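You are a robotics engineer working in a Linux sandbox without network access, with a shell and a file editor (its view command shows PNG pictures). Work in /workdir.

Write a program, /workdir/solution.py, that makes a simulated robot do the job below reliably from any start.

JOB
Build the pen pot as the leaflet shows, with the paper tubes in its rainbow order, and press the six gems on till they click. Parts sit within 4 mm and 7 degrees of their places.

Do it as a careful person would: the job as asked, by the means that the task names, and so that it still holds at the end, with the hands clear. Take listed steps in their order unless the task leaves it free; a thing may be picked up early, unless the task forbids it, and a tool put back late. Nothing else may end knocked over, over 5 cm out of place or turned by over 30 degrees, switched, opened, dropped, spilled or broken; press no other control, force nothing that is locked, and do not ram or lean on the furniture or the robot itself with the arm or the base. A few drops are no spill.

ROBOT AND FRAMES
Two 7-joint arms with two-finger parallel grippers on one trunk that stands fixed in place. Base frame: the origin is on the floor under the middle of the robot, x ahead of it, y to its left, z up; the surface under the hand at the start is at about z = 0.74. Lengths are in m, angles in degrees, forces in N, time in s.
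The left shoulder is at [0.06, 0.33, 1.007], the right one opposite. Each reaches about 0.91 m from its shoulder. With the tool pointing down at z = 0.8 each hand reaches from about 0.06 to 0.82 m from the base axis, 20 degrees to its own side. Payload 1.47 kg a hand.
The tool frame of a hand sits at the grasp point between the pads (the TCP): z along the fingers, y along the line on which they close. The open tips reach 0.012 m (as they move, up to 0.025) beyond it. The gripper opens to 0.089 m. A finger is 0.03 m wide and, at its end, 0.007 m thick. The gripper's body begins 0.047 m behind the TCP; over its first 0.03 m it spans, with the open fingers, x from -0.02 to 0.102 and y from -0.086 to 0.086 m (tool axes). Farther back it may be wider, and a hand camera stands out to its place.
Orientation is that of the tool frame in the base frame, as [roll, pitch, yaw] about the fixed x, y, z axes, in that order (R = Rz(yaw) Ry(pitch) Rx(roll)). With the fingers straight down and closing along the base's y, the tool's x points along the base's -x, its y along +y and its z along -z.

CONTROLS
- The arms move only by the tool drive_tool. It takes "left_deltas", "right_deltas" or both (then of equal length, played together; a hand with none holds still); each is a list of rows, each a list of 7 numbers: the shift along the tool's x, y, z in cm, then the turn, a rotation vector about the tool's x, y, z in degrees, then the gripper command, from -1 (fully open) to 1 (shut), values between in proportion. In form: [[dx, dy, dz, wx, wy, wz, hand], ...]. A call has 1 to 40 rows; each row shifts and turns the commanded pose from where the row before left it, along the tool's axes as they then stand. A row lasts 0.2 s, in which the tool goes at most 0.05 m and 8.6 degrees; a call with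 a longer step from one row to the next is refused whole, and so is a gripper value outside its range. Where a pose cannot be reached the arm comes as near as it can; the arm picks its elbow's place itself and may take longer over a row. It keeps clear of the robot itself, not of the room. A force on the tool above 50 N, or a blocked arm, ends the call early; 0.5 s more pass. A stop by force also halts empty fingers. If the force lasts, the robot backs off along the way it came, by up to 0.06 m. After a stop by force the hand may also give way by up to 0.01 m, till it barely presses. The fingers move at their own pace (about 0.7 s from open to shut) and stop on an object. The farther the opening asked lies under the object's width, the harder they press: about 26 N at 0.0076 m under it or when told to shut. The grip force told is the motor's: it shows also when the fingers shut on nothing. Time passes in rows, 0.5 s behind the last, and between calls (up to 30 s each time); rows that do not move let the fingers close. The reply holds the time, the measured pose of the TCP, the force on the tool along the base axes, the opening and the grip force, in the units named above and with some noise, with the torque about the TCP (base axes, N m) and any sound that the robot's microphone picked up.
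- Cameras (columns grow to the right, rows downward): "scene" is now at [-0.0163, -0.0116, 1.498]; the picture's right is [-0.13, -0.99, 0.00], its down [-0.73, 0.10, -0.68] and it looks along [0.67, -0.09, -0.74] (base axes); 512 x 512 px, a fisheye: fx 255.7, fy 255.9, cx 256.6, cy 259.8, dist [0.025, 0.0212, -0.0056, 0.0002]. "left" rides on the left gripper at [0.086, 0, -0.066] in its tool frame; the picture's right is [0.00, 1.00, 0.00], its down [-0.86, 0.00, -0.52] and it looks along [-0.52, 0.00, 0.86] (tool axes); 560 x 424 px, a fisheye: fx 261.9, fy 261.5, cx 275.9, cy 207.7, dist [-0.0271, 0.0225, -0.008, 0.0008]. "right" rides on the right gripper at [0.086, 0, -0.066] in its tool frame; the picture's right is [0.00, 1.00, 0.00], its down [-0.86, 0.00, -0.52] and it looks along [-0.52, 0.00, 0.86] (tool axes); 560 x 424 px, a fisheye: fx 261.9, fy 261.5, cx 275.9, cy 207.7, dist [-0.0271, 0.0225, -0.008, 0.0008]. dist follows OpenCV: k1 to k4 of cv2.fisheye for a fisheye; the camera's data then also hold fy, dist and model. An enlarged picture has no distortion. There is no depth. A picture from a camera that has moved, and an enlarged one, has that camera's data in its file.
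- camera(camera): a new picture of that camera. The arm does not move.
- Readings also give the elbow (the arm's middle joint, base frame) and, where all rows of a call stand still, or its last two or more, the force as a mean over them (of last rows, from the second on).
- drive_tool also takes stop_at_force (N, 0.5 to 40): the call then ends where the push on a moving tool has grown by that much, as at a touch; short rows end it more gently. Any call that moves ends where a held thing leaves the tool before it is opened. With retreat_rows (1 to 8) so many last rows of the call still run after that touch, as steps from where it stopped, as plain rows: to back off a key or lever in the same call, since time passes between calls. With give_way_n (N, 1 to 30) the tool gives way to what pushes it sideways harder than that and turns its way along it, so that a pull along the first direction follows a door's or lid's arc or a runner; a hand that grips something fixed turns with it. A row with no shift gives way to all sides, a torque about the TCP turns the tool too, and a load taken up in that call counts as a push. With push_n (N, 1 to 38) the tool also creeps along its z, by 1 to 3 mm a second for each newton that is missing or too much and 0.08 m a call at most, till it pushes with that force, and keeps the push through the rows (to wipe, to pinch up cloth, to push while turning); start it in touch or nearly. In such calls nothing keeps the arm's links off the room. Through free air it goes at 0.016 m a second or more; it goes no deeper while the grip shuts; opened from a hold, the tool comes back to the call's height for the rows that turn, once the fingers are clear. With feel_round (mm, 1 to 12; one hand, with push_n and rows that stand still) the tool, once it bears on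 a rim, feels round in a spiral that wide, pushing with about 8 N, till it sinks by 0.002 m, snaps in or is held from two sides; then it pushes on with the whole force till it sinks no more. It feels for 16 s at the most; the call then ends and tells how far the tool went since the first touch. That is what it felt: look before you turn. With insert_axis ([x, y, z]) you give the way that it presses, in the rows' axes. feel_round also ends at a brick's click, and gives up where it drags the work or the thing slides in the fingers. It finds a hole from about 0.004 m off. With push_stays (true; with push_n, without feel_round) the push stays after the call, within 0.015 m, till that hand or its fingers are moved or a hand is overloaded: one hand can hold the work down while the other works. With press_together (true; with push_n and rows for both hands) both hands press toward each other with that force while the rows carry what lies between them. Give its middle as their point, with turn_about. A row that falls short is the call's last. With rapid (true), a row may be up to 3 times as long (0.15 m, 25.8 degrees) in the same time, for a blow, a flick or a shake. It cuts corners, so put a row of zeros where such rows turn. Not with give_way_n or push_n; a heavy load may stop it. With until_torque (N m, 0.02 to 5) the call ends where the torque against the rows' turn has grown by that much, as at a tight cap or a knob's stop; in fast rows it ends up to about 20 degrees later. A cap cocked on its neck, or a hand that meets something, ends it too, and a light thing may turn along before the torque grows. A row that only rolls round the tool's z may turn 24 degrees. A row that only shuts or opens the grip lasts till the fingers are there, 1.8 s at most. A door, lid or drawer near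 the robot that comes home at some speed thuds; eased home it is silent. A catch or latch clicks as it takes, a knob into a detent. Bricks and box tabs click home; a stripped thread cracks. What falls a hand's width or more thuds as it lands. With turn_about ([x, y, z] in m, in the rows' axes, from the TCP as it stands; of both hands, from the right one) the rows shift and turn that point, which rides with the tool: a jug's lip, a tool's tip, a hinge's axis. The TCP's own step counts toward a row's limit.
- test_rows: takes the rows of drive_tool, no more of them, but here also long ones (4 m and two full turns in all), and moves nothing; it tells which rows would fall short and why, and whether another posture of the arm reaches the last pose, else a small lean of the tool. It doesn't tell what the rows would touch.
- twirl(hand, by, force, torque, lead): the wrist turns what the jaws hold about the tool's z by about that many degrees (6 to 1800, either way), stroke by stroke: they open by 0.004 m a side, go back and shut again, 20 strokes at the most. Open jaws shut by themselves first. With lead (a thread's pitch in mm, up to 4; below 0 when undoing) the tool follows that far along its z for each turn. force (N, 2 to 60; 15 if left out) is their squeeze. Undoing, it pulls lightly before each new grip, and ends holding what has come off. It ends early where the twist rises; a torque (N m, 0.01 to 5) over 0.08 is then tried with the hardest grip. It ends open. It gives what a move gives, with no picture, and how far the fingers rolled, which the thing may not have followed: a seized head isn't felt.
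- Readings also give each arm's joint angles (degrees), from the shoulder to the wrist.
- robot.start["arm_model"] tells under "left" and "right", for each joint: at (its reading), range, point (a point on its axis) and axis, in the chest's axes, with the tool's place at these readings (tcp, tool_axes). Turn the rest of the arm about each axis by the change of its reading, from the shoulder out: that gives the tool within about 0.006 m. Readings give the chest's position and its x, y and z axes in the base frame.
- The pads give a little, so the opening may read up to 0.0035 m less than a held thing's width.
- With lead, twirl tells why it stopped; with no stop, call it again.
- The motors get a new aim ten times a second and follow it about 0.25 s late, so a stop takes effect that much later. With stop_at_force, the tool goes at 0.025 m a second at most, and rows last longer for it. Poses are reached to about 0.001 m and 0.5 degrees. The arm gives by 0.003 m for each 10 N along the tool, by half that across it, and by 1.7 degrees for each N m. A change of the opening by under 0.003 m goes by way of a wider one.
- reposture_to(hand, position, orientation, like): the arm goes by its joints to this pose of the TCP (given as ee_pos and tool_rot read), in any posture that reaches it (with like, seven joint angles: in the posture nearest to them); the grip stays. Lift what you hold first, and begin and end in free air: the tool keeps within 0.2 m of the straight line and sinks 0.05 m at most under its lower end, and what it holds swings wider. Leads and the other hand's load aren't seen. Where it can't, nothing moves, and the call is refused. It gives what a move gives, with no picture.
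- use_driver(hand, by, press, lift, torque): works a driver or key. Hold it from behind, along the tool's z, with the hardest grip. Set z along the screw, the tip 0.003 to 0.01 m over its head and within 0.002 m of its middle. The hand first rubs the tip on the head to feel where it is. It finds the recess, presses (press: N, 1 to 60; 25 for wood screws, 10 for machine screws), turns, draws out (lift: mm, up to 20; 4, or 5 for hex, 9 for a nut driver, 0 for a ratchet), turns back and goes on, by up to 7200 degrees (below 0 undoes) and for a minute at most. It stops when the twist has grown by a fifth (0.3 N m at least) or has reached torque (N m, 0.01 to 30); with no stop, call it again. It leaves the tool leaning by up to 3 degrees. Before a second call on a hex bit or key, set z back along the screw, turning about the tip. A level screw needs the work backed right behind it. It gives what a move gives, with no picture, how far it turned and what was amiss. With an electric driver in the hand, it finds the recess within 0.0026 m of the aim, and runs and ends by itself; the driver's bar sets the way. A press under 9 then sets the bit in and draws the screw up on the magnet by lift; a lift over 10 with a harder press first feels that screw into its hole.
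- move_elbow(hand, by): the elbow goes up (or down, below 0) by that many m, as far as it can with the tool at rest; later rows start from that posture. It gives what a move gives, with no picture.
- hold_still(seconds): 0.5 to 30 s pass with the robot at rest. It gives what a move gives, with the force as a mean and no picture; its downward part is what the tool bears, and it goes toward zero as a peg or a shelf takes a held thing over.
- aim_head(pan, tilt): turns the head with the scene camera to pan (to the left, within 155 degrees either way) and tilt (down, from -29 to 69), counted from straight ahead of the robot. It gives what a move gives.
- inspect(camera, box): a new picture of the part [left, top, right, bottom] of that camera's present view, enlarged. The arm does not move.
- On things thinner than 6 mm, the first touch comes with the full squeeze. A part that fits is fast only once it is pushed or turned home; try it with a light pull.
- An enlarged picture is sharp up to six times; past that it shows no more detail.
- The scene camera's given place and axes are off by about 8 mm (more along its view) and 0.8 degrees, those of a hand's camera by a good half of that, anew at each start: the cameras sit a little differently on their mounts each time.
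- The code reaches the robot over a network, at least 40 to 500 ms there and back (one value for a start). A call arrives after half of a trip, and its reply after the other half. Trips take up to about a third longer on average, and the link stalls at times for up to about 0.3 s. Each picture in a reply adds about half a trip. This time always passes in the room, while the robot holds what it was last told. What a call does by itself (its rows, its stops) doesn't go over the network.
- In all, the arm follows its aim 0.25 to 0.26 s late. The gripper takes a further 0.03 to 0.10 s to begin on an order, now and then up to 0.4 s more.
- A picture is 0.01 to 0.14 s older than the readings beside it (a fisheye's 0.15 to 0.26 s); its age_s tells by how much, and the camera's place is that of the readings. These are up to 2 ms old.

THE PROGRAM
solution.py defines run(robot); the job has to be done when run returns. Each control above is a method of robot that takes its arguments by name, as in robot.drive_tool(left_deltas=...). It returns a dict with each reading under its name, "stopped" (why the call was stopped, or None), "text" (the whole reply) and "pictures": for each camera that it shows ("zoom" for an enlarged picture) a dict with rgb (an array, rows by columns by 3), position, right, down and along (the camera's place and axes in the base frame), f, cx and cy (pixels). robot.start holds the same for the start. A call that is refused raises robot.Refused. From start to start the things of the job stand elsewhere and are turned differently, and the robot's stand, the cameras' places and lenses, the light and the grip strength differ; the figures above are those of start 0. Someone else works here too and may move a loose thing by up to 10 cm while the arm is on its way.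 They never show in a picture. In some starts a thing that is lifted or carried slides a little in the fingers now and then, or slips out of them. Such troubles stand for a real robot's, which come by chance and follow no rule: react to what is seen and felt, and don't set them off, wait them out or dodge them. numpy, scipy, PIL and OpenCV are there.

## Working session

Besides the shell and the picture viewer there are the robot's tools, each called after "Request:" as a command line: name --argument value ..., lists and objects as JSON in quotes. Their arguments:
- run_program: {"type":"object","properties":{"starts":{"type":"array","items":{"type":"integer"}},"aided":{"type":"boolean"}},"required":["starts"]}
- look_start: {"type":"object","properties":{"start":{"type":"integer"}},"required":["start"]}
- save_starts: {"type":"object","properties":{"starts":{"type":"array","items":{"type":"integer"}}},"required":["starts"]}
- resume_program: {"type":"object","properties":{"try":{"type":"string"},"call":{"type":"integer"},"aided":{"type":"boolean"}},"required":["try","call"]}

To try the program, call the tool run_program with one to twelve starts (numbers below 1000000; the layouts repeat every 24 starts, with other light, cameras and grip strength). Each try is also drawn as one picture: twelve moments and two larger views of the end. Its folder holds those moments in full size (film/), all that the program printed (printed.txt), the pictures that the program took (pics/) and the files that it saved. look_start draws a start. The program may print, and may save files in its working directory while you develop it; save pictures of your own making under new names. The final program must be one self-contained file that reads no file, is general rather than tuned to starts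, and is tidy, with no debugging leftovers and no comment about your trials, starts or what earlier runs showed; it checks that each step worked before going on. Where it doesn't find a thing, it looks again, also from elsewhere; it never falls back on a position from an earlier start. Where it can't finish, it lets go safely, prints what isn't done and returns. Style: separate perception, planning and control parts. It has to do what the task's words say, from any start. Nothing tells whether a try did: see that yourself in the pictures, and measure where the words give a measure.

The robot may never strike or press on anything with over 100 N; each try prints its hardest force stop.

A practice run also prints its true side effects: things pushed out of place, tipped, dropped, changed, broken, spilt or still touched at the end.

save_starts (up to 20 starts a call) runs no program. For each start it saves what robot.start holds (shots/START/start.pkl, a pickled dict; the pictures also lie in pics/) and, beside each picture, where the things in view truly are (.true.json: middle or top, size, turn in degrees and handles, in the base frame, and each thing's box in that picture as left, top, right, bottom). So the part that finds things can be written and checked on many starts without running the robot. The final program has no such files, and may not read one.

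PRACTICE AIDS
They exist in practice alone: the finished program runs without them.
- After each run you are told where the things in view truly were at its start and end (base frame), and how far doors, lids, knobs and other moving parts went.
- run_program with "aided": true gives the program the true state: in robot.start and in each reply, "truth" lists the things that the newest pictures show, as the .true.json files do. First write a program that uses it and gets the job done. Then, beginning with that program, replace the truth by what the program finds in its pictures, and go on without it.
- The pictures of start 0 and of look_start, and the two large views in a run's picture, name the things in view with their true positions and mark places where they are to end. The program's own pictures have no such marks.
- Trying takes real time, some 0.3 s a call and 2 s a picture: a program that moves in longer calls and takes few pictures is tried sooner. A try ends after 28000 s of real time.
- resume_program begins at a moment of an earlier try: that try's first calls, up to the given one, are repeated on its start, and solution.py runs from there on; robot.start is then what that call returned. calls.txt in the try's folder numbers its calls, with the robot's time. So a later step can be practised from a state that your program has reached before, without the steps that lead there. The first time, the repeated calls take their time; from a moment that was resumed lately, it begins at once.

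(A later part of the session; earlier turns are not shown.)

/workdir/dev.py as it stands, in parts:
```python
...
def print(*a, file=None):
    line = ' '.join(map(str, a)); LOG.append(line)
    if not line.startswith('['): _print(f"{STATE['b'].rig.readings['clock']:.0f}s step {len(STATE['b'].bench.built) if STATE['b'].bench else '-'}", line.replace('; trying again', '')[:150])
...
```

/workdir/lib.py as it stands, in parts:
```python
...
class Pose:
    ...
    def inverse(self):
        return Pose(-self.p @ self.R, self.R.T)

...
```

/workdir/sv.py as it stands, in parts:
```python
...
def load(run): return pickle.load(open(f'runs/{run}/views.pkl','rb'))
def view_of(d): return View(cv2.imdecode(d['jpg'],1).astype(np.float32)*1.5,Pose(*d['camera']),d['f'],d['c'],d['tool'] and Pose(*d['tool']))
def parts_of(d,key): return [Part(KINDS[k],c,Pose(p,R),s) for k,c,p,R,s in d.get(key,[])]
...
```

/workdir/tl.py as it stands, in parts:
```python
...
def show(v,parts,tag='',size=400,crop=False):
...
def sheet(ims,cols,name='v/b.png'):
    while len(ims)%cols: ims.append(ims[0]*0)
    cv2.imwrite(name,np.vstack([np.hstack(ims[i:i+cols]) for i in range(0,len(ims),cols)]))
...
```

```bash
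cd /workdir && cat src/d_control.py; cat dev.py; cat build.sh ed.py lg.sh sv.py tl.py
```

```text
# ======================================================================================================
# Control
# ======================================================================================================

CAMERA_MOUNT = Pose((0.0863, 0, -0.0664), np.array([[0, 1, 0], [-0.8563, 0, -0.5165], [-0.5165, 0, 0.8563]]).T)
PARKING = {"left": Pose((0.26, 0.45, 1.1), attitude(-15, 20)), "right": Pose((0.26, -0.45, 1.1), attitude(15, 20))}
PARKED_JOINTS = [-18, -62, -15, 143, 0, 84, -42]  # the arms' joints count as mirror images
TABLE_HEIGHT = 0.74


class Rig:
    """The robot's controls, with the newest readings."""

    def __init__(self, robot):
        self.robot, self.readings, self.snaps = robot, dict(robot.start), 0

    def call(self, control, **arguments):
        try:
            reply = getattr(self.robot, control)(**arguments)
        except self.robot.Refused as refusal:
            raise Trouble(f"{control} was refused: {refusal}") from refusal
        self.readings.update(reply)
        self.snaps += any(line.startswith("heard") and "snap" in line for line in reply["text"].splitlines())
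        return reply

    def enlarge(self, name, lens, camera, points):
        """An enlarged picture that takes in the points, as far as the camera sees them."""
        size = np.array(lens["rgb"].shape[1::-1])
        pixels = fisheye_pixels(lens, camera, points).clip(0, size)
        half = np.clip(np.ptp(pixels, axis=0).max() / 2, size[0] / 12, size[1] / 2)
        middle = np.clip((pixels.min(axis=0) + pixels.max(axis=0)) / 2, half, size - half)
        box = [int(edge) for edge in (*(middle - half), *(middle + half))]
        return self.call("inspect", camera=name, box=box)["pictures"]["zoom"]


def camera_of(picture):
    return Pose(picture["position"], np.column_stack([picture["right"], picture["down"], picture["along"]]))


class Head:
    def __init__(self, rig):
        self.rig = rig

    def look(self, pan=0, tilt=52):
        """The table before the robot in one sharp picture of standard brightness."""
        self.rig.call("aim_head", pan=pan, tilt=tilt)
        plain = self.rig.call("camera", camera="scene")["pictures"]["scene"]
        strips = Pose(R=turn(UP, pan))([[(x, y + side, TABLE_HEIGHT) for x in (0.28, 0.95) for side in (-0.22, 0.22)]
                                        for y in (-0.4, 0, 0.4)])
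        pictures = [self.rig.enlarge("scene", plain, camera_of(plain), strip) for strip in strips]
        tiles = [View(p["rgb"].astype(np.float32), camera_of(p), p["f"], (p["cx"], p["cy"])) for p in pictures]
        view = stitch(tiles, np.vstack([*strips, *(strips + 0.06 * UP)]), 1000)
        return view.tinted(150 / np.median(view.rgb[..., 1][view.rgb[..., 1] > 0]))


class Arm:
    """An arm with its hand and camera. The load is the part that it holds, posed in the tool's frame."""

    def __init__(self, rig, side):
        self.rig, self.side = rig, side
        self.lens, self.mount, self.gains = rig.robot.start["pictures"][side], CAMERA_MOUNT, 1.0
        self.aim, self.asked, self.load, self.parked = self.pose, WIDE_OPEN, None, False

    @property
    def pose(self):
        R = Rotation.from_euler("xyz", self.rig.readings[self.side + "_tool_rot"], degrees=True).as_matrix()
        return Pose(self.rig.readings[self.side + "_ee_pos"], R)

    @property
    def opening(self):
        return round(self.rig.readings[self.side + "_opening"], 3)

    @property
    def held(self):
        return self.load.at(self.pose @ self.load.pose)

    @property
    def fingers(self):
        """The pieces of the hand that show in its own camera."""
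        return list(self.pose(hand_corners(self.opening)[:7]))

    def look(self, points):
        picture = self.rig.enlarge(self.side, self.lens, self.pose @ self.mount, points)
        rgb = picture["rgb"].astype(np.float32)
        return View(rgb, self.pose @ self.mount, picture["f"], (picture["cx"], picture["cy"]), self.pose).tinted(self.gains)

    def rows_to(self, target, pace):
        spin = turn_between(self.aim.R, target.R)
        count = math.ceil(max(np.linalg.norm(target.p - self.aim.p) / pace, np.linalg.norm(spin) / 8.4, 1))
        shifts = [(target.p - self.aim.p) / count @ self.aim.R @ turn(spin, i / count) for i in range(count)]
        self.aim = target
        return [[*map(float, 100 * shift), *map(float, spin / count), 1 - 2 * self.asked / WIDE_OPEN] for shift in shifts]

    @property
    def astray(self):
        return (np.linalg.norm(self.pose.p - self.aim.p) > 0.006
                or np.linalg.norm(turn_between(self.aim.R, self.pose.R)) > 3)

    def drive(self, poses, pace, **options):
        """Send the rows that lead through the poses. Returns why they were stopped, or None."""
        rows = [row for pose in poses for row in self.rows_to(pose, pace)]
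        self.parked = False
        for first in range(0, len(rows), 40):
            stopped = self.rig.call("drive_tool", **{self.side + "_deltas": rows[first:first + 40]}, **options)["stopped"]
            if stopped:
                self.aim = self.pose
                return stopped
        return None

    def follow(self, poses, pace=0.045, rest=2, **options):
        """Drive through the poses, at most pace a row, and rest. Returns whether a touch stopped the hand."""
        poses, guarded = [*poses] + [poses[-1]] * rest, "stop_at_force" in options
        stopped = self.drive(poses, pace, **options)
        if self.load and self.asked == 0 and self.opening < HOLDS[self.load.kind].width / 2:
            stopped = "the held thing left the tool"
        if stopped and "left the tool" in stopped:
            lost, self.load = self.load, None
            if lost:
                raise Trouble(f"the {lost} slipped out of the fingers")
            stopped = self.drive(poses, pace, **options)
        if guarded:
            return bool(stopped)
        if self.astray:
            stopped = self.drive([self.aim] * 4, pace)
        if stopped or self.astray:
            self.aim = self.pose
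            raise Trouble(f"the {self.side} arm did not get through: {stopped or 'it fell short'}")
        # The arm's own aim cannot be read: the one kept here leans toward where the arm is found to be.
        self.aim = Pose((self.aim.p + self.pose.p) / 2, self.aim.R @ turn(turn_between(self.aim.R, self.pose.R), 0.5))
        return False

    def travel(self, bench, target, opening=None):
        """Go up, across and down; the fingers take the new opening on the way."""
        widest = max(self.opening, opening or 0)
        start, end = (cruising(bench, pose, widest, self.load) for pose in (self.aim, target))
        rising = [start, start] * bool(start.p[2] > self.aim.p[2] + 0.002)
        if rising and opening and opening != self.asked:
            self.follow(rising, rest=0)
            rising = []
        self.asked = opening or self.asked
        sinking = [end, target] * bool(end.p[2] > target.p[2] + 0.002)
        self.follow(rising + crossing(bench, self.side, start, end, widest, self.load) + sinking)

    def bring(self, goal, pace=0.03, **options):
        """Move straight until the load has this pose."""
        return self.follow([goal @ self.load.pose.inverse()], pace, **options)

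    def line_up(self, goal, pace=0.03, within=0.0005):
        """Bring the load there, and again while the readings put its foot off to the side."""
        for _ in range(4):
            self.bring(goal, pace)
            if apart(self.held.pose.p, goal.p) < within:
                break

    def grip(self, opening):
        self.asked = opening
        self.follow([self.aim], rest=1)

    def rise(self, by):
        self.follow([self.aim.shifted(by * UP)])

    def park(self, bench=None):
        """Take the hand out of the way of the other and of the head's view."""
        if self.parked:
            return
        if bench:
            self.follow([cruising(bench, self.aim, self.opening, self.load)], rest=0)
            with suppress(Trouble):
                self.follow([drawn_in(bench, self.side, self.aim.shifted(0.06 * UP), self.opening)], rest=0)
        target = PARKING[self.side]
        self.rig.call("reposture_to", hand=self.side, position=target.p.tolist(), like=PARKED_JOINTS,
                      orientation=Rotation.from_matrix(target.R).as_euler("xyz", degrees=True).tolist())
        self.aim, self.parked = self.pose, True


# ---- development hooks (not part of the final program) ----
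import pickle, time, traceback, sys
np.set_printoptions(precision=1, suppress=True, linewidth=200)
VIEWS, STATE, JOINTS = [], {}, []
_print, LOG = print, []
def print(*a, file=None):
    line = ' '.join(map(str, a)); LOG.append(line)
    if not line.startswith('['): _print(f"{STATE['b'].rig.readings['clock']:.0f}s step {len(STATE['b'].bench.built) if STATE['b'].bench else '-'}", line.replace('; trying again', '')[:150])
def _t(): return f"[{STATE['b'].rig.readings['clock']:6.1f} #{STATE['n']}]"
def _tell(p):
    if not isinstance(p, Part): return str(p)
    return f"{p} foot{p.pose.p*1000} top{p.top*1000} tilt {p.pose.tilt:.1f} yaw {heading(p.pose.R[:,0]):.1f} sc {p.score:.2f}"
_call = Rig.call
def call(self, control, **a):
    STATE['n'] = STATE.get('n', 0) + 1
    r = _call(self, control, **a)
    extra = [l for l in r['text'].split('\n') if l.startswith('heard')] + ([r['stopped'][:75]] if r['stopped'] else [])
    if extra: print(_t(), '   >>', extra)
    if control == 'drive_tool':
        side = 'left' if 'left_deltas' in a else 'right'; arm = STATE['b'].arms[side]; q = r[side + '_joint angles']
        JOINTS.append((STATE['n'], side, arm.pose.p, arm.pose.R, q, r[side + '_elbow']))
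        if q[5] < 15 or abs(q[4]) > 100 or max(abs(q[0]), abs(q[2]), abs(q[6])) > 165: print(_t(), '   !! joints', side, q, f'bend {bend_of(side, arm.pose):.0f} twist {twist_of(side, arm.pose):.0f}')
    return r
Rig.call = call
def _keep(view, tag, **k):
    VIEWS.append(dict(n=STATE['n'], tag=tag, jpg=cv2.imencode('.png', (view.rgb/1.5).clip(0,255).astype(np.uint8))[1], camera=(view.camera.p, view.camera.R), f=view.focal, c=view.centre,
                      tool=view.tool and (view.tool.p, view.tool.R), **{a: [(p.kind.name, p.colour, p.pose.p, p.pose.R, p.score) for p in v if p] for a, v in k.items()}))
DEPTH = [0]
def _wrap(name, pick):
    f = globals()[name]
    def g(view, *a, **k):
        DEPTH[0] += 1
        try: r = f(view, *a, **k)
        finally: DEPTH[0] -= 1
        if not DEPTH[0]:
            like = a[pick]; _keep(view, name, like=[like], got=[r])
            print(_t(), f'  v{len(VIEWS)-1}', name, _tell(r), '' if r is None else f'd_top{(r.top-like.top)*1000} d_foot{(r.pose.p-like.pose.p)*1000}')
        return r
    globals()[name] = g
for _n, _i in (('sight', 0), ('measure_held', 0), ('measure_at', 0), ('fit_outline', 1)): _wrap(_n, _i)
_notice = Bench.notice
def notice(self, view, screens=()):
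    old = list(self.loose); _notice(self, view, screens); _keep(view, 'notice', like=old, got=self.loose)
    new = [p for p in self.loose if not any(q.kind is p.kind and q.colour == p.colour and apart(p.middle, q.middle) < .008 and p.stands == q.stands for q in old)]
    gone = [p for p in old if not any(q.kind is p.kind and q.colour == p.colour and apart(p.middle, q.middle) < .008 and p.stands == q.stands for q in self.loose)]
    sh = lambda L: ' '.join(f"{p}{p.middle[:2]*1000}{'' if p.stands else 'L'}:{p.score:.2f}" for p in L)
    print(_t(), f'  v{len(VIEWS)-1} notice', len(self.loose), ('NEW ' + sh(new) if new and old else ''), ('GONE ' + sh(gone) if gone else ''))
Bench.notice = notice
_cal = calibrate
def calibrate(shots, mounts, base):
    m, b, e = _cal(shots, mounts, base)
    print(_t(), 'calib', [len(s[2]) for s in shots], 'base', b.p*1000, f'{heading(b.R[:,0]):.2f} misfit {e*1000:.2f}', [((m[h].p-CAMERA_MOUNT.p)*1000, turn_between(CAMERA_MOUNT.R, m[h].R)*10) for h in m])
    for s in shots: _keep(s[1], 'beads')
    return m, b, e
calibrate.__name__ = 'calibrate'
_fetch = Builder.fetch
def fetch(self, part, goals):
    print(_t(), 'STEP', len(self.bench.built), _tell(part))
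    arm, g = _fetch(self, part, goals)
    print(_t(), '  took', arm.side, f'twist {twist_of(arm.side, arm.pose):.0f} lean {np.degrees(np.arcsin(arm.pose.R[2,0])):.0f} open {self.rig.readings[arm.side+"_opening"]}', 'direct' if g is goals else 'ASIDE')
    return arm, g
Builder.fetch = fetch
_bring = Arm.bring
def bring(self, goal, pace=0.03, **o):
    before = (self.held.pose.p-goal.p)*1000
    r = _bring(self, goal, pace, **o)
    if o: print(_t(), '  guarded from', before, 'to', (self.held.pose.p-goal.p)*1000, 'F', self.rig.readings[self.side+'_wrist_force'], f'twist {twist_of(self.side, self.pose):.0f}')
    return r
Arm.bring = bring
_init = Builder.__init__
def init(self, robot):
    STATE['b'] = self; _init(self, robot)
Builder.__init__ = init
_run = run
def run(robot):
    try: _run(robot)
    except Exception: traceback.print_exc(file=sys.stdout)
    finally: pickle.dump(VIEWS, open('views.pkl', 'wb')); pickle.dump(JOINTS, open('joints.pkl', 'wb')); print(_t(), 'end'); open('log.txt', 'w').write('\n'.join(LOG) + '\n')
#!/bin/bash
# build.sh [extra dev files...] -> solution.py ; lib.py is the bare program
cd /workdir; cat src/[a-e]_*.py > lib.py; cat lib.py "$@" > solution.py
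def sub(p,*pairs):
    p='src/'+p if not p.startswith(('src','dev')) else p
    s=open(p).read()
    for a,b in pairs:
        assert s.count(a)==1,(p,a,s.count(a))
        s=s.replace(a,b)
    open(p,'w').write(s)
def between(p,a,b,new):
    p='src/'+p if not p.startswith(('src','dev')) else p
    s=open(p).read(); i=s.index(a); j=s.index(b,i) if b else len(s)
    open(p,'w').write(s[:i]+new+s[j:])
#!/bin/bash
# lg.sh run pattern before after
grep -m${5:-1} -B${3:-6} -A${4:-4} "$2" runs/$1/log.txt | sed 's/\([0-9]\)\. /\1 /g; s/  */ /g; s/ yaw [-0-9.]*//; s/d_foot.*//' | cut -c1-190
"""sv.py run [indices or tag] : sheet of saved views with fits"""
from tl import *
KINDS={k.name:k for k in(TUBE,LINER,COLLAR,GEM)}
def load(run): return pickle.load(open(f'runs/{run}/views.pkl','rb'))
def view_of(d): return View(cv2.imdecode(d['jpg'],1).astype(np.float32)*1.5,Pose(*d['camera']),d['f'],d['c'],d['tool'] and Pose(*d['tool']))
def parts_of(d,key): return [Part(KINDS[k],c,Pose(p,R),s) for k,c,p,R,s in d.get(key,[])]
if __name__=='__main__':
    ims=[]; size=400; cols=5; V=None
    for a in sys.argv[1:]:
        if a.startswith('s='): size=int(a[2:]); continue
        if a.startswith('c='): cols=int(a[2:]); continue
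        if '_start' in a: V=load(a); continue
        idx=[int(a)] if a.isdigit() else range(*map(int,a.split(':'))) if ':' in a else [i for i,d in enumerate(V) if d['tag']==a]
        for i in idx:
            if i<len(V): ims.append(show(view_of(V[i]),parts_of(V[i],'got'),f"{i} {V[i]['tag']}",size))
    sheet(ims,min(cols,len(ims)))
from lib import *
import pickle,time,sys
np.set_printoptions(precision=1,suppress=True,linewidth=170)
def asview(z,g=1): return View(z['rgb'].astype(np.float32)*np.float32(g),Pose(z['position'],np.stack([z['right'],z['down'],z['along']],1)),z['f'],(z['cx'],z['cy']),Pose(z['tcp'],z['R']) if 'tcp' in z else None)
def show(v,parts,tag='',size=400,crop=False):
    im=(255*(v.rgb.clip(0,255)/255)**.8).astype(np.uint8)[:,:,::-1].copy(); k=size/max(im.shape[:2])
    im=cv2.resize(im,None,fx=k,fy=k,interpolation=cv2.INTER_AREA if k<1 else cv2.INTER_CUBIC)
    for p in parts:
        if p is None: continue
        pts=outline(v,p)[0]
        if p.kind is COLLAR: pts=np.vstack([pts,STUD_GLINTS])
        for q in v.project(p.pose(pts)): cv2.circle(im,tuple(np.round(((q+.5)*k-.5)*16).astype(int).clip(-30000,30000)),8,(0,255,0),-1,cv2.LINE_AA,4)
    out=np.zeros((size,size,3),np.uint8); out[:im.shape[0],:im.shape[1]]=im[:size,:size]
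    cv2.putText(out,str(tag),(3,14),0,.5,(0,255,255),1); return out
def sheet(ims,cols,name='v/b.png'):
    while len(ims)%cols: ims.append(ims[0]*0)
    cv2.imwrite(name,np.vstack([np.hstack(ims[i:i+cols]) for i in range(0,len(ims),cols)]))
def tell(p): return None if p is None else f'{p} foot {p.pose.p*1000} top {p.top*1000} tilt {p.pose.tilt:.1f} yaw {heading(p.pose.R[:,0]):.1f} axis {heading(p.pose.axis):.0f} sc {p.score:.2f}'
```

```bash
cd /workdir && cat src/e_job.py
```

```text
# ======================================================================================================
# The job
# ======================================================================================================

CALIBRATION_VIEWS = ((-70, 15, 0.0), (-45, 40, 0.0), (0, 25, 0.08), (70, 15, 0.06), (0, 5, 0.06))  # twist, lean, drop
NUDGES = np.vstack([np.zeros((2, 3)), ring(1.0, 0, 6)[[0, 3, 1, 4, 2, 5]]])
SEAT_PLAY = {  # how far a seated part may lie from its place: three shifts, three turns
    TUBE: [0.001, 0.001, 0.001, 1.5, 1.5, 0], LINER: [0.001, 0.001, 0.001, 1, 1, 0],
    COLLAR: [0.002, 0.002, 0.001, 1, 1, 3], GEM: [0.001, 0.001, 0.0005, 1, 1, 0],
}


class Builder:
    def __init__(self, robot):
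        self.rig = Rig(robot)
        self.head = Head(self.rig)
        self.arms = {side: Arm(self.rig, side) for side in SHOULDERS}
        self.bench, self.head_error = None, None

    def use(self, side):
        """This arm, with the other out of its way."""
        for arm in self.arms.values():
            if arm.side != side:
                arm.park(self.bench)
        return self.arms.get(side)

    # ------------------------------------------- Looking ----------------------------------------------

    def overview(self):
        """The head's picture of the table in standard colours, and where it shows the base."""
        self.use(None)
        for pan, tilt in ((0, 52), (20, 47), (-20, 47), (0, 58)):
            view = self.head.look(pan, tilt)
            base = find_base(view, TABLE_HEIGHT + MAT_THICKNESS)
            if base is not None:
                return view.tinted(white_balance(view, base)), base
        raise Trouble("the base is nowhere to be seen")

    def set_up(self):
        """Find everything with the head; then measure the base, and with it the errors of all cameras."""
        view, base = self.overview()
        leaflet = find_leaflet(view, base) or Leaflet(Pose(base + 0.135 * AHEAD), 0.3)
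        self.bench = Bench(Pose(base), leaflet)
        self.bench.notice(view)
        shots = [shot for side in ("left", "right") for shot in self.bead_pictures(self.use(side))]
        mounts, self.bench.base, misfit = calibrate(shots, dict.fromkeys(self.arms, CAMERA_MOUNT), self.bench.base.p)
        if misfit > 0.0004:
            raise Trouble("the pictures of the base do not agree")
        for side, arm in self.arms.items():
            arm.mount = mounts[side]
            arm.gains = np.median([white_balance(v, self.bench.base.p) for s, v, _ in shots if s == side], axis=0)
        self.head_error = self.bench.base.p - base
        view.camera = view.camera.shifted(self.head_error)
        self.bench.leaflet.foot = leaflet.foot.shifted(self.head_error)
        self.bench.loose = []
        self.bench.notice(view)

    def bead_pictures(self, arm):
        bench, shots, middle = self.bench, [], self.bench.base.p
        for twist, lean, drop in CALIBRATION_VIEWS:
            view = self.look_over(arm, middle, 0.068 if shots else 0.085, twist, lean, drop)
            pixels, centre = find_beads(view, middle)
            if len(pixels) > BEAD_COUNT / 3:
                shots.append((arm.side, view, pixels))
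                middle = centre
        if len(shots) < 3:
            raise Trouble(f"the {arm.side} hand's camera does not show the base well")
        return shots

    def survey(self):
        self.use(None)
        view = self.head.look()
        view.camera = view.camera.shifted(self.head_error)
        self.bench.notice(view.tinted(white_balance(view, self.bench.base.p)))

    def look_over(self, arm, place, radius, *stance):
        """Bring the open hand to where its camera sees the place, and take a picture."""
        arm.travel(self.bench, viewpoint(self.bench, arm.side, arm.mount, place, *stance), WIDE_OPEN)
        return arm.look(place + ring(radius))

    def locate(self, kind, colour):
        """The loose parts of this kind. Where none is known, the head looks again, and then the hands."""
        bench = self.bench
        if not bench.known(kind, colour):
            self.survey()
        places = [bench.base((x, y, 0)) for y in (-0.38, -0.13, 0.13, 0.38) for x in (-0.15, 0.08)[::int(np.sign(y))]]
        for place in places + places:
            if bench.known(kind, colour):
                break
            arm = self.use(nearer_side(place))
            bench.notice(self.look_over(arm, place, 0.16), arm.fingers)
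            if place is places[-1]:
                bench.blanks = []
        if not bench.known(kind, colour):
            raise Trouble(f"no {Part(kind, colour, Pose())} is to be found")
        return bench.known(kind, colour)

    # ---------------------------------------- Taking and leaving --------------------------------------

    def direct_move(self, part, goals):
        """The move that takes the part to one of the goals with one easy grip, or None."""
        hands = {side: arm.aim for side, arm in self.arms.items()}
        move = (part.stands or part.kind is not GEM) and plan_move(self.bench, part, goals, hands)
        return move if move and move.cost < AWKWARD else None

    def plan(self, part, goals):
        """A move to one of the goals or, where one grip won't do, to a spot from which it will."""
        hands = {side: arm.aim for side, arm in self.arms.items()}
        move = self.direct_move(part, goals) or plan_move(self.bench, part, resting_poses(self.bench, part), hands)
        if not move:
            self.bench.revise(part)
            raise Trouble(f"there is no room to take the {part}")
        return move

    def choose(self, parts, goals):
        """The part that is easiest to bring to the goals; doubtful sightings come last."""
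        def effort(part):
            move = self.direct_move(part, goals)
            return (move.cost if move else AWKWARD) + AWKWARD * (part.score < 0.3)
        return min(parts, key=effort) if len(parts) > 1 else parts[0]

    def approach(self, part, goals):
        """Come over the part until a close look agrees with the plan. Returns the part and the move."""
        bench, wide = self.bench, HOLDS[part.kind].wide
        move = self.plan(part, goals)
        arm = self.use(move.side)
        arm.travel(bench, cruising(bench, move.pick, wide), wide)
        bench.notice(arm.look(part.pose.p + ring(0.14)), arm.fingers)
        near = [other for other in bench.known(part.kind, part.colour) if apart(other.middle, part.middle) < 0.12]
        part = min(near or [part], key=lambda other: apart(other.middle, part.middle))
        for _ in range(4):
            move = self.plan(part, goals)
            arm = self.use(move.side)
            arm.travel(bench, hovering(move.pick, wide, part), wide)
            seen = sight(arm.look(part.surroundings(0.016)), part, bench.mat, 0.025)
            bench.revise(part, seen)
            if not seen:
                bench.blanks.append(part)
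                raise Trouble(f"the {part} is not where it was seen")
            before, after = squared_up(part), squared_up(seen)
            if apart(before.middle, after.middle) < 0.005 and angle_between(before.pose.axis, after.pose.axis) < 5:
                return seen, replace(move, pick=following(move.pick, before, after))
            part = seen
        raise Trouble(f"the {part} does not stay put")

    def fetch(self, part, goals):
        """Take the part. Returns the arm and the goals that it can be brought to."""
        part, move = self.approach(part, goals)
        arm, hold = self.arms[move.side], HOLDS[part.kind]
        over = move.pick.shifted((arm.aim.p[2] - move.pick.p[2]) * UP)
        if arm.follow([over, move.pick], 0.005, stop_at_force=6):
            raise Trouble(f"the fingers met something on their way to the {part}")
        grip = gripped(arm.pose, part)
        arm.grip(0)
        self.bench.revise(part)
        if abs(arm.opening - hold.width) > 0.0035:
            arm.grip(hold.wide)
            raise Trouble(f"the fingers did not close on the {part} as they should")
        arm.load = part.at(grip)
        if part.kind is TUBE and part.stands:
            self.bench.pegs.append(Part(STORE_PEG, "", part.pose))
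        return arm, move.goals

    def check_load(self, arm):
        """Measure how the load sits in the fingers."""
        held = arm.held
        view = arm.look(held.surroundings(0.012))
        seen = measure_held(view, held, held.pose((0, 0, HOLDS[held.kind].level - 0.004)))
        if seen.score > 0.45:
            arm.load = seen.at(view.tool.inverse() @ seen.pose)

    def carry(self, arm, goals, aside=np.zeros(3)):
        """Bring the load over the handiest of the goals, or this much beside it, and return that goal."""
        judge = Judge(self.bench, arm.load.kind, None)
        for _ in range(3):
            grip = arm.load.pose
            cost, goal = judge.best_goal(arm.side, arm.aim, grip, goals)
            if cost == math.inf:
                break
            arm.travel(self.bench, cruising(self.bench, goal.shifted(aside) @ grip.inverse(), arm.opening, arm.load))
            self.check_load(arm)
            if np.abs(arm.load.hull - arm.load.at(grip).hull).max() < 0.003:
                return goal
        raise Trouble(f"the {arm.load} sits badly in the fingers")

    def let_go(self, arm):
        """Open the fingers and lift them off. Returns the part as it was held."""
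        part, arm.load = arm.held, None
        arm.grip(HOLDS[part.kind].loose)
        arm.rise(0.04)
        return part

    def set_down(self, arm, goals):
        goal = self.carry(arm, goals)
        arm.bring(goal.shifted(0.012 * UP))
        arm.bring(goal.shifted(-0.002 * UP), 0.002, stop_at_force=3)
        part = self.let_go(arm)
        seen = sight(arm.look(part.surroundings(0.03)), part, self.bench.mat, 0.05)
        self.bench.revise(None, seen)

    # ------------------------------------------- Building ---------------------------------------------

    def lower(self, arm, goal, rise, force, nudge):
        """Lower the load from this far over the goal, trying a little to each side while it is held up."""
        for way in NUDGES:
            aim = goal.shifted(nudge * way)
            arm.line_up(aim.shifted(rise * UP), 0.004)
            arm.bring(aim.shifted(-0.001 * UP), 0.005, stop_at_force=force)
            if arm.held.pose.p[2] < goal.p[2] + 0.0025:
                return
            arm.rise(goal.p[2] + rise - arm.held.pose.p[2])
            self.check_load(arm)
        raise Trouble(f"the {arm.load} will not go down")

    def seated(self, arm):
        """Look whether the part of this step sits where it belongs, and if so count it as built."""
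        step = len(self.bench.built)
        expected = Part(*STEPS[step], self.bench.seat(step))
        view = arm.look(expected.surroundings(0.01))
        seen = measure_at(view, expected, SEAT_PLAY[expected.kind], 0.003)
        good = seen.score > 0.35 and np.linalg.norm(seen.top - expected.top) < 0.004 and shows_colour(view, seen)
        if good:
            self.bench.built.append(seen)
        return good

    def leave_in_place(self, arm):
        part = self.let_go(arm)
        if not self.seated(arm):
            raise Trouble(f"the {part} is not in its place")

    def fit_tube(self, arm, goals):
        """Come in from outside the ring, so as not to land on a neighbour, and go down on the peg."""
        outward = 0.013 * toward(heading(goals[0].p - self.bench.base.p))
        rise = PEG_HEIGHT - BASE_HEIGHT - SLIDE + 0.005
        goal = self.carry(arm, goals, outward)
        arm.bring(goal.shifted(outward + rise * UP))
        self.lower(arm, goal, rise, 4, 0.0015)
        self.leave_in_place(arm)

    def fit_liner(self, arm, goals):
        goal = self.carry(arm, goals)
        self.lower(arm, goal, TUBE.height - SLIDE + 0.006, 6, 0.0015)
        self.leave_in_place(arm)

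    def fit_collar(self, arm, goals):
        goal = self.carry(arm, goals)
        self.lower(arm, goal, RING_HEIGHT - COLLAR_SEAT + 0.005, 8, 0.0015)
        self.leave_in_place(arm)

    def check_collar(self, arm):
        """The collar has some play on the tubes, so it is measured anew for each gem."""
        collar = self.bench.collar
        view = arm.look(collar.surroundings(0.006))
        seen = fit_outline(view, edge_image(view, collar), collar, [0.002, 0.002, 0.0003, 0.3, 0.3, 1.5])
        if seen.score < 0.35 and not shows_colour(view, collar):
            raise Trouble("the collar is not in its place")
        if seen.score > 0.35:
            collar.pose = seen.pose

    def fit_gem(self, arm, goals):
        """Press the gem on its stud. One that stays on top of the stud tells by that how deep it sits in the hand."""
        step, snaps = len(self.bench.built), self.rig.snaps
        goal = self.carry(arm, goals, 0.034 * UP)
        for way in NUDGES:
            self.check_collar(arm)
            aim = Pose(self.bench.seat(step).p + 0.0012 * way, goal.R)
            arm.bring(aim.shifted(0.012 * UP))
            arm.line_up(aim.shifted((STUD_HEIGHT + 0.0015) * UP), 0.003, 0.0005)
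            touched = arm.bring(aim.shifted(-0.009 * UP), 0.001, stop_at_force=7)
            if self.rig.snaps > snaps:
                self.leave_in_place(arm)
                return
            contact = arm.pose
            arm.rise(0.03)
            self.check_load(arm)
            gem = arm.load.at(contact @ arm.load.pose)
            if touched and abs(gem.pose.p[2] - aim.p[2] - STUD_HEIGHT) > 0.001:
                gem = on_floor(contact @ arm.mount, gem, aim.p[2] + STUD_HEIGHT)
                arm.load = gem.at(contact.inverse() @ gem.pose)
        raise Trouble("the gem will not click on")

    def clear_site(self):
        """Move aside the gems that the pot, once it stands, would keep the hands from."""
        for _ in range(len(self.bench.known(GEM, "pink"))):
            later = self.bench.finished()
            goals = release_poses(later, len(later.built))
            near = [gem for gem in later.loose if apart(gem.middle, later.base.p) < 0.13]
            moves = [plan_move(later, gem, goals, PARKING) for gem in near]
            hemmed_in = [gem for gem, move in zip(near, moves) if not move or move.cost > 6]
            if not hemmed_in:
                return
            self.set_down(*self.fetch(hemmed_in[0], []))

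    def next_step(self):
        step = len(self.bench.built)
        if step == 0:
            self.clear_site()
        kind, colour = STEPS[step]
        goals = release_poses(self.bench, step)
        arm, reachable = self.fetch(self.choose(self.locate(kind, colour), goals), goals)
        fit = {TUBE: self.fit_tube, LINER: self.fit_liner, COLLAR: self.fit_collar, GEM: self.fit_gem}[kind]
        (fit if reachable is goals else self.set_down)(arm, reachable)

    def empty_hands(self):
        for arm in self.arms.values():
            if arm.load:
                self.set_down(arm, resting_poses(self.bench, arm.held.at(Pose(arm.held.pose.p))))

    def recover(self):
        """Empty the hands, see whether the part has come to its place after all, and look at the table afresh."""
        self.empty_hands()
        self.use(None)
        step = len(self.bench.built)
        top = Part(*STEPS[step], self.bench.seat(step)).top
        arm = self.use(nearer_side(top))
        self.look_over(arm, top, 0.05, 0, 10)
        self.seated(arm)
        self.survey()

    @property
    def steps_left(self):
        return self.bench.steps_left if self.bench else STEPS

    def build(self):
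        """Work through the steps; give up after eight goes that bring nothing."""
        goes, troubled = 0, False
        while self.steps_left and goes < 8:
            before = len(self.steps_left)
            try:
                (self.set_up if self.head_error is None else self.recover if troubled else self.next_step)()
                troubled = False
            except Trouble as trouble:
                print(f"{trouble}; trying again")
                goes, troubled = goes + 1, True
            if len(self.steps_left) < before:
                goes = 0

    def stand_back(self):
        with suppress(Trouble):
            self.empty_hands()
        with suppress(Trouble):
            self.use(None)


def run(robot):
    builder = Builder(robot)
    builder.build()
    builder.stand_back()
    if builder.steps_left:
        print("Not done: " + ", ".join(str(Part(kind, colour, Pose())) for kind, colour in builder.steps_left))
    else:
        print("The pen pot is built.")
```

```bash
cd /workdir && ./lg.sh 020_start8 "sits badly" 14 2; echo; ./lg.sh 020_start10 "sits badly" 14 2; echo; ./lg.sh 020_start11 "sits badly" 14 2; echo;  ./lg.sh 020_start2 "sits badly" 10 22
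```

```text
[ 566.2 #325] STEP 17 gem foot[ 455.4 -277.8 748 ] top[ 455.4 -277.8 760 ] tilt 0.0 sc 0.70
[ 571.1 #327] v88 notice 2 
[ 574.2 #329] v89 sight gem foot[ 458.9 -277 748 ] top[ 458.9 -277 760 ] tilt 0.0 sc 0.89 d_top[-0.3 -0.1 0 ] 
[ 579.3 #331] took right twist 23 lean -0 open 0.0144 direct
[ 583.6 #333] v90 measure_held gem foot[544.7 77.2 899.4] top[544.6 77.2 911.4] tilt 0.2 sc 0.81 d_top[-0.2 0.2 0.1] 
[ 583.6 #334] v91 fit_outline collar foot[544.6 46.4 844.3] top[544.4 46.3 863.3] tilt 0.8 sc 0.93 d_top[-0.1 0 -0.1] 
[ 591.5 #337] >> ['heard: snap', 'stopped in row 14 (right hand): the force on the tool changed by as much as']
[ 591.5 #337] guarded from [ 0.1 0.1 15.1] to [0.9 0.7 8.7] F [-0.2, -0.2, 0.9] twist -70
[ 594.4 #340] v92 measure_at gem foot[545.7 78 863.9] top[545.7 78.1 875.9] tilt 0.2 sc 0.73 d_top[1.4 0.2 0.6] 
[ 594.4 #340] STEP 18 gem foot[524.9 -46.1 748 ] top[524.9 -46.1 760 ] tilt 0.0 sc 0.71
[ 605.6 #345] v93 notice 1 
[ 609.0 #347] v94 sight gem foot[524.8 -45.6 748 ] top[524.8 -45.6 760 ] tilt 0.0 sc 0.85 d_top[-0.1 1.4 0 ] 
[ 613.9 #349] took left twist -51 lean -18 open 0.0141 direct
[ 618.0 #351] v95 measure_held gem foot[513.4 60 898.6] top[513 59.8 910.6] tilt 2.1 sc 0.75 d_top[-3.6 -1.8 2.6] 
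the gem sits badly in the fingers; trying again
the gem sits badly in the fingers; trying again
the gem sits badly in the fingers; trying again

[ 471.3 #305] STEP 16 gem foot[ 380.1 -116.8 748.2] top[ 380.1 -116.8 760.2] tilt 0.0 sc 1.00
[ 476.0 #307] v82 notice 4 
[ 479.1 #309] v83 sight gem foot[ 380.7 -116.7 748.2] top[ 380.7 -116.7 760.2] tilt 0.0 sc 0.86 d_top[ 0.6 -0.6 0 ] 
[ 483.4 #311] took right twist -4 lean -6 open 0.0143 direct
[ 487.4 #313] v84 measure_held gem foot[574.2 -88 897 ] top[574.1 -88 909 ] tilt 0.4 sc 0.79 d_top[ 0.1 -0.2 0.1] 
[ 487.4 #314] v85 fit_outline collar foot[ 546.6 -104.1 844.2] top[ 546.5 -104 863.2] tilt 0.2 sc 0.76 d_top[ 0.6 1.1 -0.1] 
[ 498.3 #320] >> ['heard: snap', 'stopped in row 13 (right hand): the force on the tool changed by as much as']
[ 498.3 #320] guarded from [ 0.6 -0.3 15.1] to [0.6 0.5 9 ] F [0.1, 0.6, 0.7] twist 79
[ 500.8 #323] v86 measure_at gem foot[574 -87 863.9] top[573.9 -86.8 875.9] tilt 0.9 sc 0.77 d_top[0.4 1 0.6] 
[ 500.8 #323] STEP 17 gem foot[ 436.7 -277.8 748.2] top[ 436.7 -277.8 760.2] tilt 0.0 sc 0.91
[ 505.6 #325] v87 notice 3 
[ 508.6 #327] v88 sight gem foot[ 437.6 -278 748.2] top[ 437.6 -278 760.2] tilt 0.0 sc 0.81 d_top[ 0.2 -0.4 0 ] 
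[ 513.9 #329] took right twist 7 lean -6 open 0.0142 direct
[ 517.2 #331] v89 measure_held gem foot[548.1 -68.4 900.6] top[547.9 -68.7 912.6] tilt 1.7 sc 0.83 d_top[2.7 3.9 4.2] 
the gem sits badly in the fingers; trying again
the gem sits badly in the fingers; trying again
the gem sits badly in the fingers; trying again

[ 459.3 #317] STEP 16 gem foot[ 627.6 -191.1 747.3] top[ 627.6 -191.1 759.3] tilt 0.0 sc 1.00
[ 463.4 #319] v83 notice 4 
[ 465.9 #321] v84 sight gem foot[ 628 -191.3 747.3] top[ 628 -191.3 759.3] tilt 0.0 sc 0.86 d_top[ 0.3 -0.6 0 ] 
[ 470.0 #323] took right twist -14 lean 6 open 0.0143 direct
[ 474.6 #325] v85 measure_held gem foot[620.3 15.7 894.4] top[620.3 15.7 906.4] tilt 0.2 sc 0.82 d_top[0.1 0.2 0.1] 
[ 474.6 #326] v86 fit_outline collar foot[595.5 -2.2 843.5] top[595.5 -2.2 862.5] tilt 0.3 sc 0.70 d_top[0.4 1.3 0.2] 
[ 483.2 #331] >> ['heard: snap', 'stopped in row 14 (right hand): the force on the tool changed by as much as']
[ 483.2 #331] guarded from [ 0.1 -0.3 15.6] to [0.8 0.3 8.8] F [0.6, 0.2, 0.7] twist 59
[ 485.5 #334] v87 measure_at gem foot[620.8 14.8 863.2] top[620.9 15 875.2] tilt 1.1 sc 0.95 d_top[-1.2 0.5 0.6] 
[ 485.5 #334] STEP 17 gem foot[382 35.7 739.3] top[382 35.7 751.3] tilt 0.0 sc 0.40
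[ 494.9 #339] v88 notice 3 
[ 497.3 #341] v89 sight gem foot[373.4 31.7 750.5] top[380.9 36.6 742.5] tilt 131.4 sc 0.75 d_top[-0.9 1.1 -8.7] 
[ 506.0 #343] v90 sight gem foot[373.5 30.8 750.4] top[381 35.9 742.5] tilt 131.6 sc 0.85 d_top[ 0 -0.7 -0 ] 
[ 511.2 #345] took left twist -104 lean 35 open 0.0144 ASIDE
the gem sits badly in the fingers; trying again
the gem sits badly in the fingers; trying again
the gem sits badly in the fingers; trying again

[ 543.7 #328] took right twist 20 lean 6 open 0.0142 direct
[ 547.7 #330] v91 measure_held gem foot[643 -25.3 897.8] top[643 -25.3 909.8] tilt 0.4 sc 0.76 d_top[-0.1 -0.2 -0 ] 
[ 547.7 #331] v92 fit_outline collar foot[647 -55.3 844.6] top[646.7 -55.5 863.6] tilt 0.9 sc 0.81 d_top[ 0.5 -0.3 -0.1] 
[ 557.2 #335] >> ['heard: snap', 'stopped in row 15 (right hand): the force on the tool changed by as much as']
[ 557.2 #335] guarded from [-0 -0.5 15.1] to [1.4 0.7 8.5] F [0.3, 0.4, 1.0] twist -58
[ 560.0 #338] v93 measure_at gem foot[647.6 -23.8 864.3] top[647.7 -23.8 876.3] tilt 0.5 sc 0.71 d_top[1 0.2 0.5] 
[ 560.0 #338] STEP 18 gem foot[ 464.8 -369.5 748.5] top[ 464.8 -369.5 760.5] tilt 0.0 sc 0.83
[ 564.2 #340] v94 notice 2 NEW gem[ 458 -363.9]:0.98 GONE gem[ 464.8 -369.5]:0.83
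[ 567.1 #342] v95 sight gem foot[ 456.8 -363.9 748.5] top[ 456.8 -363.9 760.5] tilt 0.0 sc 0.83 d_top[-1.1 0 0 ] 
[ 572.0 #344] took right twist -10 lean 0 open 0.014 direct
the gem sits badly in the fingers; trying again
[ 575.1 #346] v96 measure_held gem foot[ 512.6 -255.6 897.1] top[ 512.6 -255.6 909.1] tilt 0.1 sc 0.78 d_top[-1.4 0.1 0.4] 
[ 580.7 #348] >> ['stopped in row 10 (right hand): the force on the tool changed by as much as']
[ 580.7 #348] guarded from [ 0.4 -0.6 14.2] to [-0.1 0.9 -0.1] F [0.1, -0.1, -0.2] twist -24
[ 583.4 #351] v97 sight gem foot[ 516 -254 748.5] top[ 516 -254 760.5] tilt 0.0 sc 0.82 d_top[ 1.2 -0.3 1.1] 
[ 592.7 #357] v98 measure_at gem foot[617.8 -35.5 863.2] top[617.9 -35.6 875.2] tilt 0.6 sc 0.12 d_top[-1.5 4.2 -0.1] 
[ 599.6 #365] v99 notice 2 NEW gem[828.4 -84.1]:0.83 gem[828.2 -45.7]:0.76 GONE gem[720.4 9.6]:1.00 gem[ 516 -254.]:0.82
[ 599.6 #365] STEP 18 gem foot[828.4 -84.1 740.5] top[828.4 -84.1 752.5] tilt 0.0 sc 0.83
there is no room to take the gem; trying again
[ 605.5 #368] v100 measure_at gem foot[617.6 -36.8 863.3] top[617.6 -36.8 875.3] tilt 0.1 sc 0.09 d_top[-1.8 2.9 -0 ] 
[ 612.3 #376] v101 notice 2 NEW gem[828.5 -84.1]:0.84 
[ 612.3 #376] STEP 18 gem foot[828.5 -84.1 740.5] top[828.5 -84.1 752.5] tilt 0.0 sc 0.84
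there is no room to take the gem; trying again
[ 618.2 #379] v102 measure_at gem foot[617.6 -36.5 863.3] top[617.6 -36.5 875.3] tilt 0.1 sc 0.10 d_top[-1.8 3.3 -0 ] 
[ 625.0 #387] v103 notice 2 NEW gem[828.5 -84.1]:0.84 
[ 625.0 #387] STEP 18 gem foot[828.5 -84.1 740.5] top[828.5 -84.1 752.5] tilt 0.0 sc 0.84
there is no room to take the gem; trying again
[ 631.1 #390] v104 measure_at gem foot[618 -36.3 863.3] top[618 -36.3 875.3] tilt 0.1 sc 0.10 d_top[-1.4 3.5 -0 ] 
[ 638.0 #398] v105 notice 2 NEW gem[828.5 -84.1]:0.84 
[ 638.0 #398] STEP 18 gem foot[828.5 -84.1 740.5] top[828.5 -84.1 752.5] tilt 0.0 sc 0.84
there is no room to take the gem; trying again
[ 643.9 #401] v106 measure_at gem foot[617.9 -36.5 863.3] top[617.9 -36.5 875.3] tilt 0.0 sc 0.09 d_top[-1.5 3.3 -0 ] 
[ 650.7 #409] v107 notice 2 NEW gem[828.4 -84.1]:0.83 
```

```bash
cd /workdir && python sv.py 020_start8 93:96 020_start10 87:90 s=500 c=3
```

```text
(no output)
```

View /workdir/v/b.png

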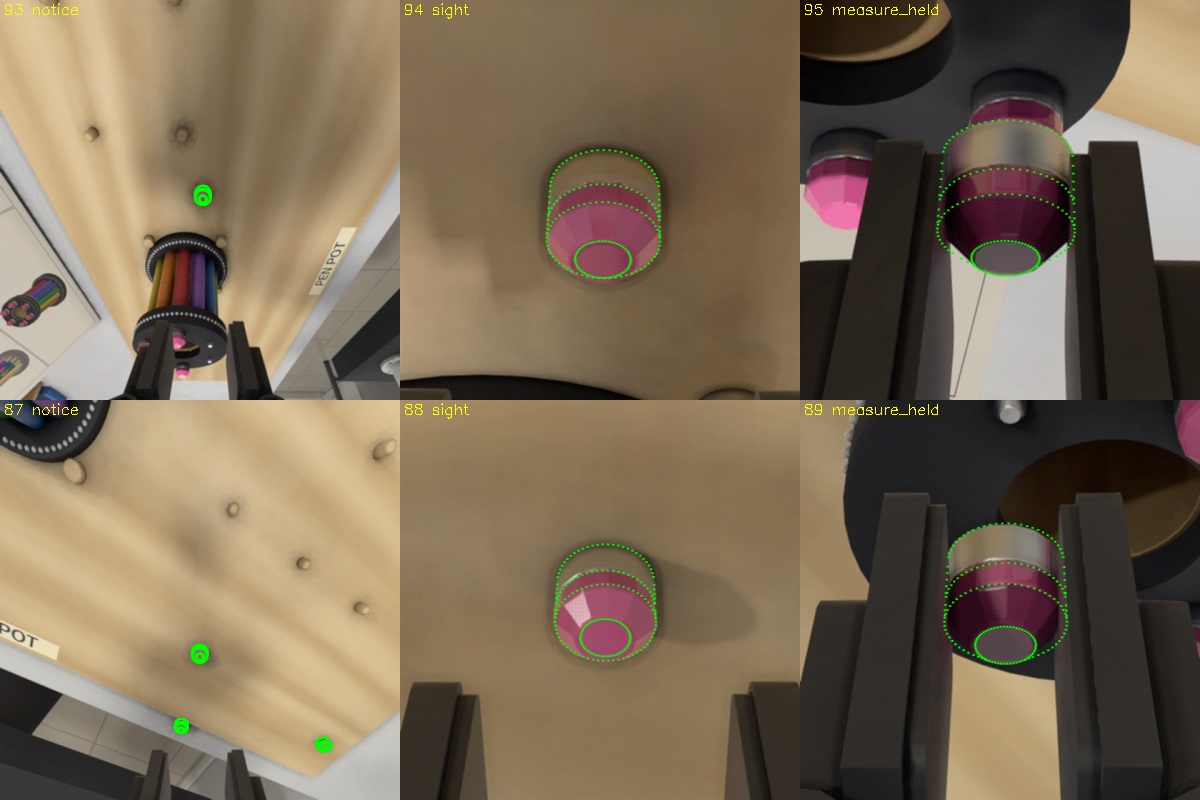

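```bash
cd /workdir && cat > y1.py <<'E'
from sv import *
ims=[]
for run,i in (('020_start8',95),('020_start10',89),('020_start10',84)):
    d=load(run)[i]; v=view_of(d); like=parts_of(d,'like')[0]; got=parts_of(d,'got')[0]
    print(run,i,'like in tool',(v.tool.inverse()@like.pose).p*1000,'got',(v.tool.inverse()@got.pose).p*1000, v.tool.inverse()(v.camera.p)*1000)
    ims+= [show(v,[like],'like',500),show(v,[got],'got',500)]
sheet(ims[0::2]+ims[1::2],3)
E
python y1.py; grep -A6 "v95" runs/020_start8/log.txt | head -3; ls runs/020_start8; tail -30 runs/020_start8/calls.txt | cut -c1-150
```

```text
020_start8 95 like in tool [ 8.6 -0.  28.8] got [11.2  0.3 25.3] [ 82.8   2.9 -63.8]
020_start10 89 like in tool [ 0.3  0.  28.2] got [ 4.9  0.4 23.4] [ 90.4   1.  -72.2]
020_start10 84 like in tool [ 1.  -0.  28.3] got [ 0.8  0.1 28.2] [ 90.4   1.  -72.2]
[ 618.0 #351]   v95 measure_held gem foot[513.4  60.  898.6] top[513.   59.8 910.6] tilt 2.1 yaw -59.9 sc 0.75 d_top[-3.6 -1.8  2.6] d_foot[-3.2 -1.6  2.6]
the gem sits badly in the fingers; trying again
the gem sits badly in the fingers; trying again
calls.txt
film
film.png
joints.pkl
log.txt
pics
printed.txt
solution.py
views.pkl
325 566.5 s inspect
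326 571.1 s drive_tool
327 571.5 s inspect
328 574.2 s drive_tool
329 574.5 s inspect
330 577.7 s drive_tool
331 579.3 s drive_tool
332 583.6 s drive_tool
333 583.9 s inspect
334 584.5 s inspect
335 586.2 s drive_tool
336 587.8 s drive_tool
337 591.5 s drive_tool
338 593.0 s drive_tool
339 594.4 s drive_tool
340 594.7 s inspect
341 596.7 s drive_tool
342 598.0 s drive_tool
343 601.4 s reposture_to
344 605.6 s drive_tool
345 605.9 s inspect
346 609.0 s drive_tool
347 609.4 s inspect
348 612.5 s drive_tool
349 613.9 s drive_tool
350 618.0 s drive_tool
351 618.4 s inspect
352 620.3 s drive_tool
353 621.6 s drive_tool
354 624.3 s reposture_to
```

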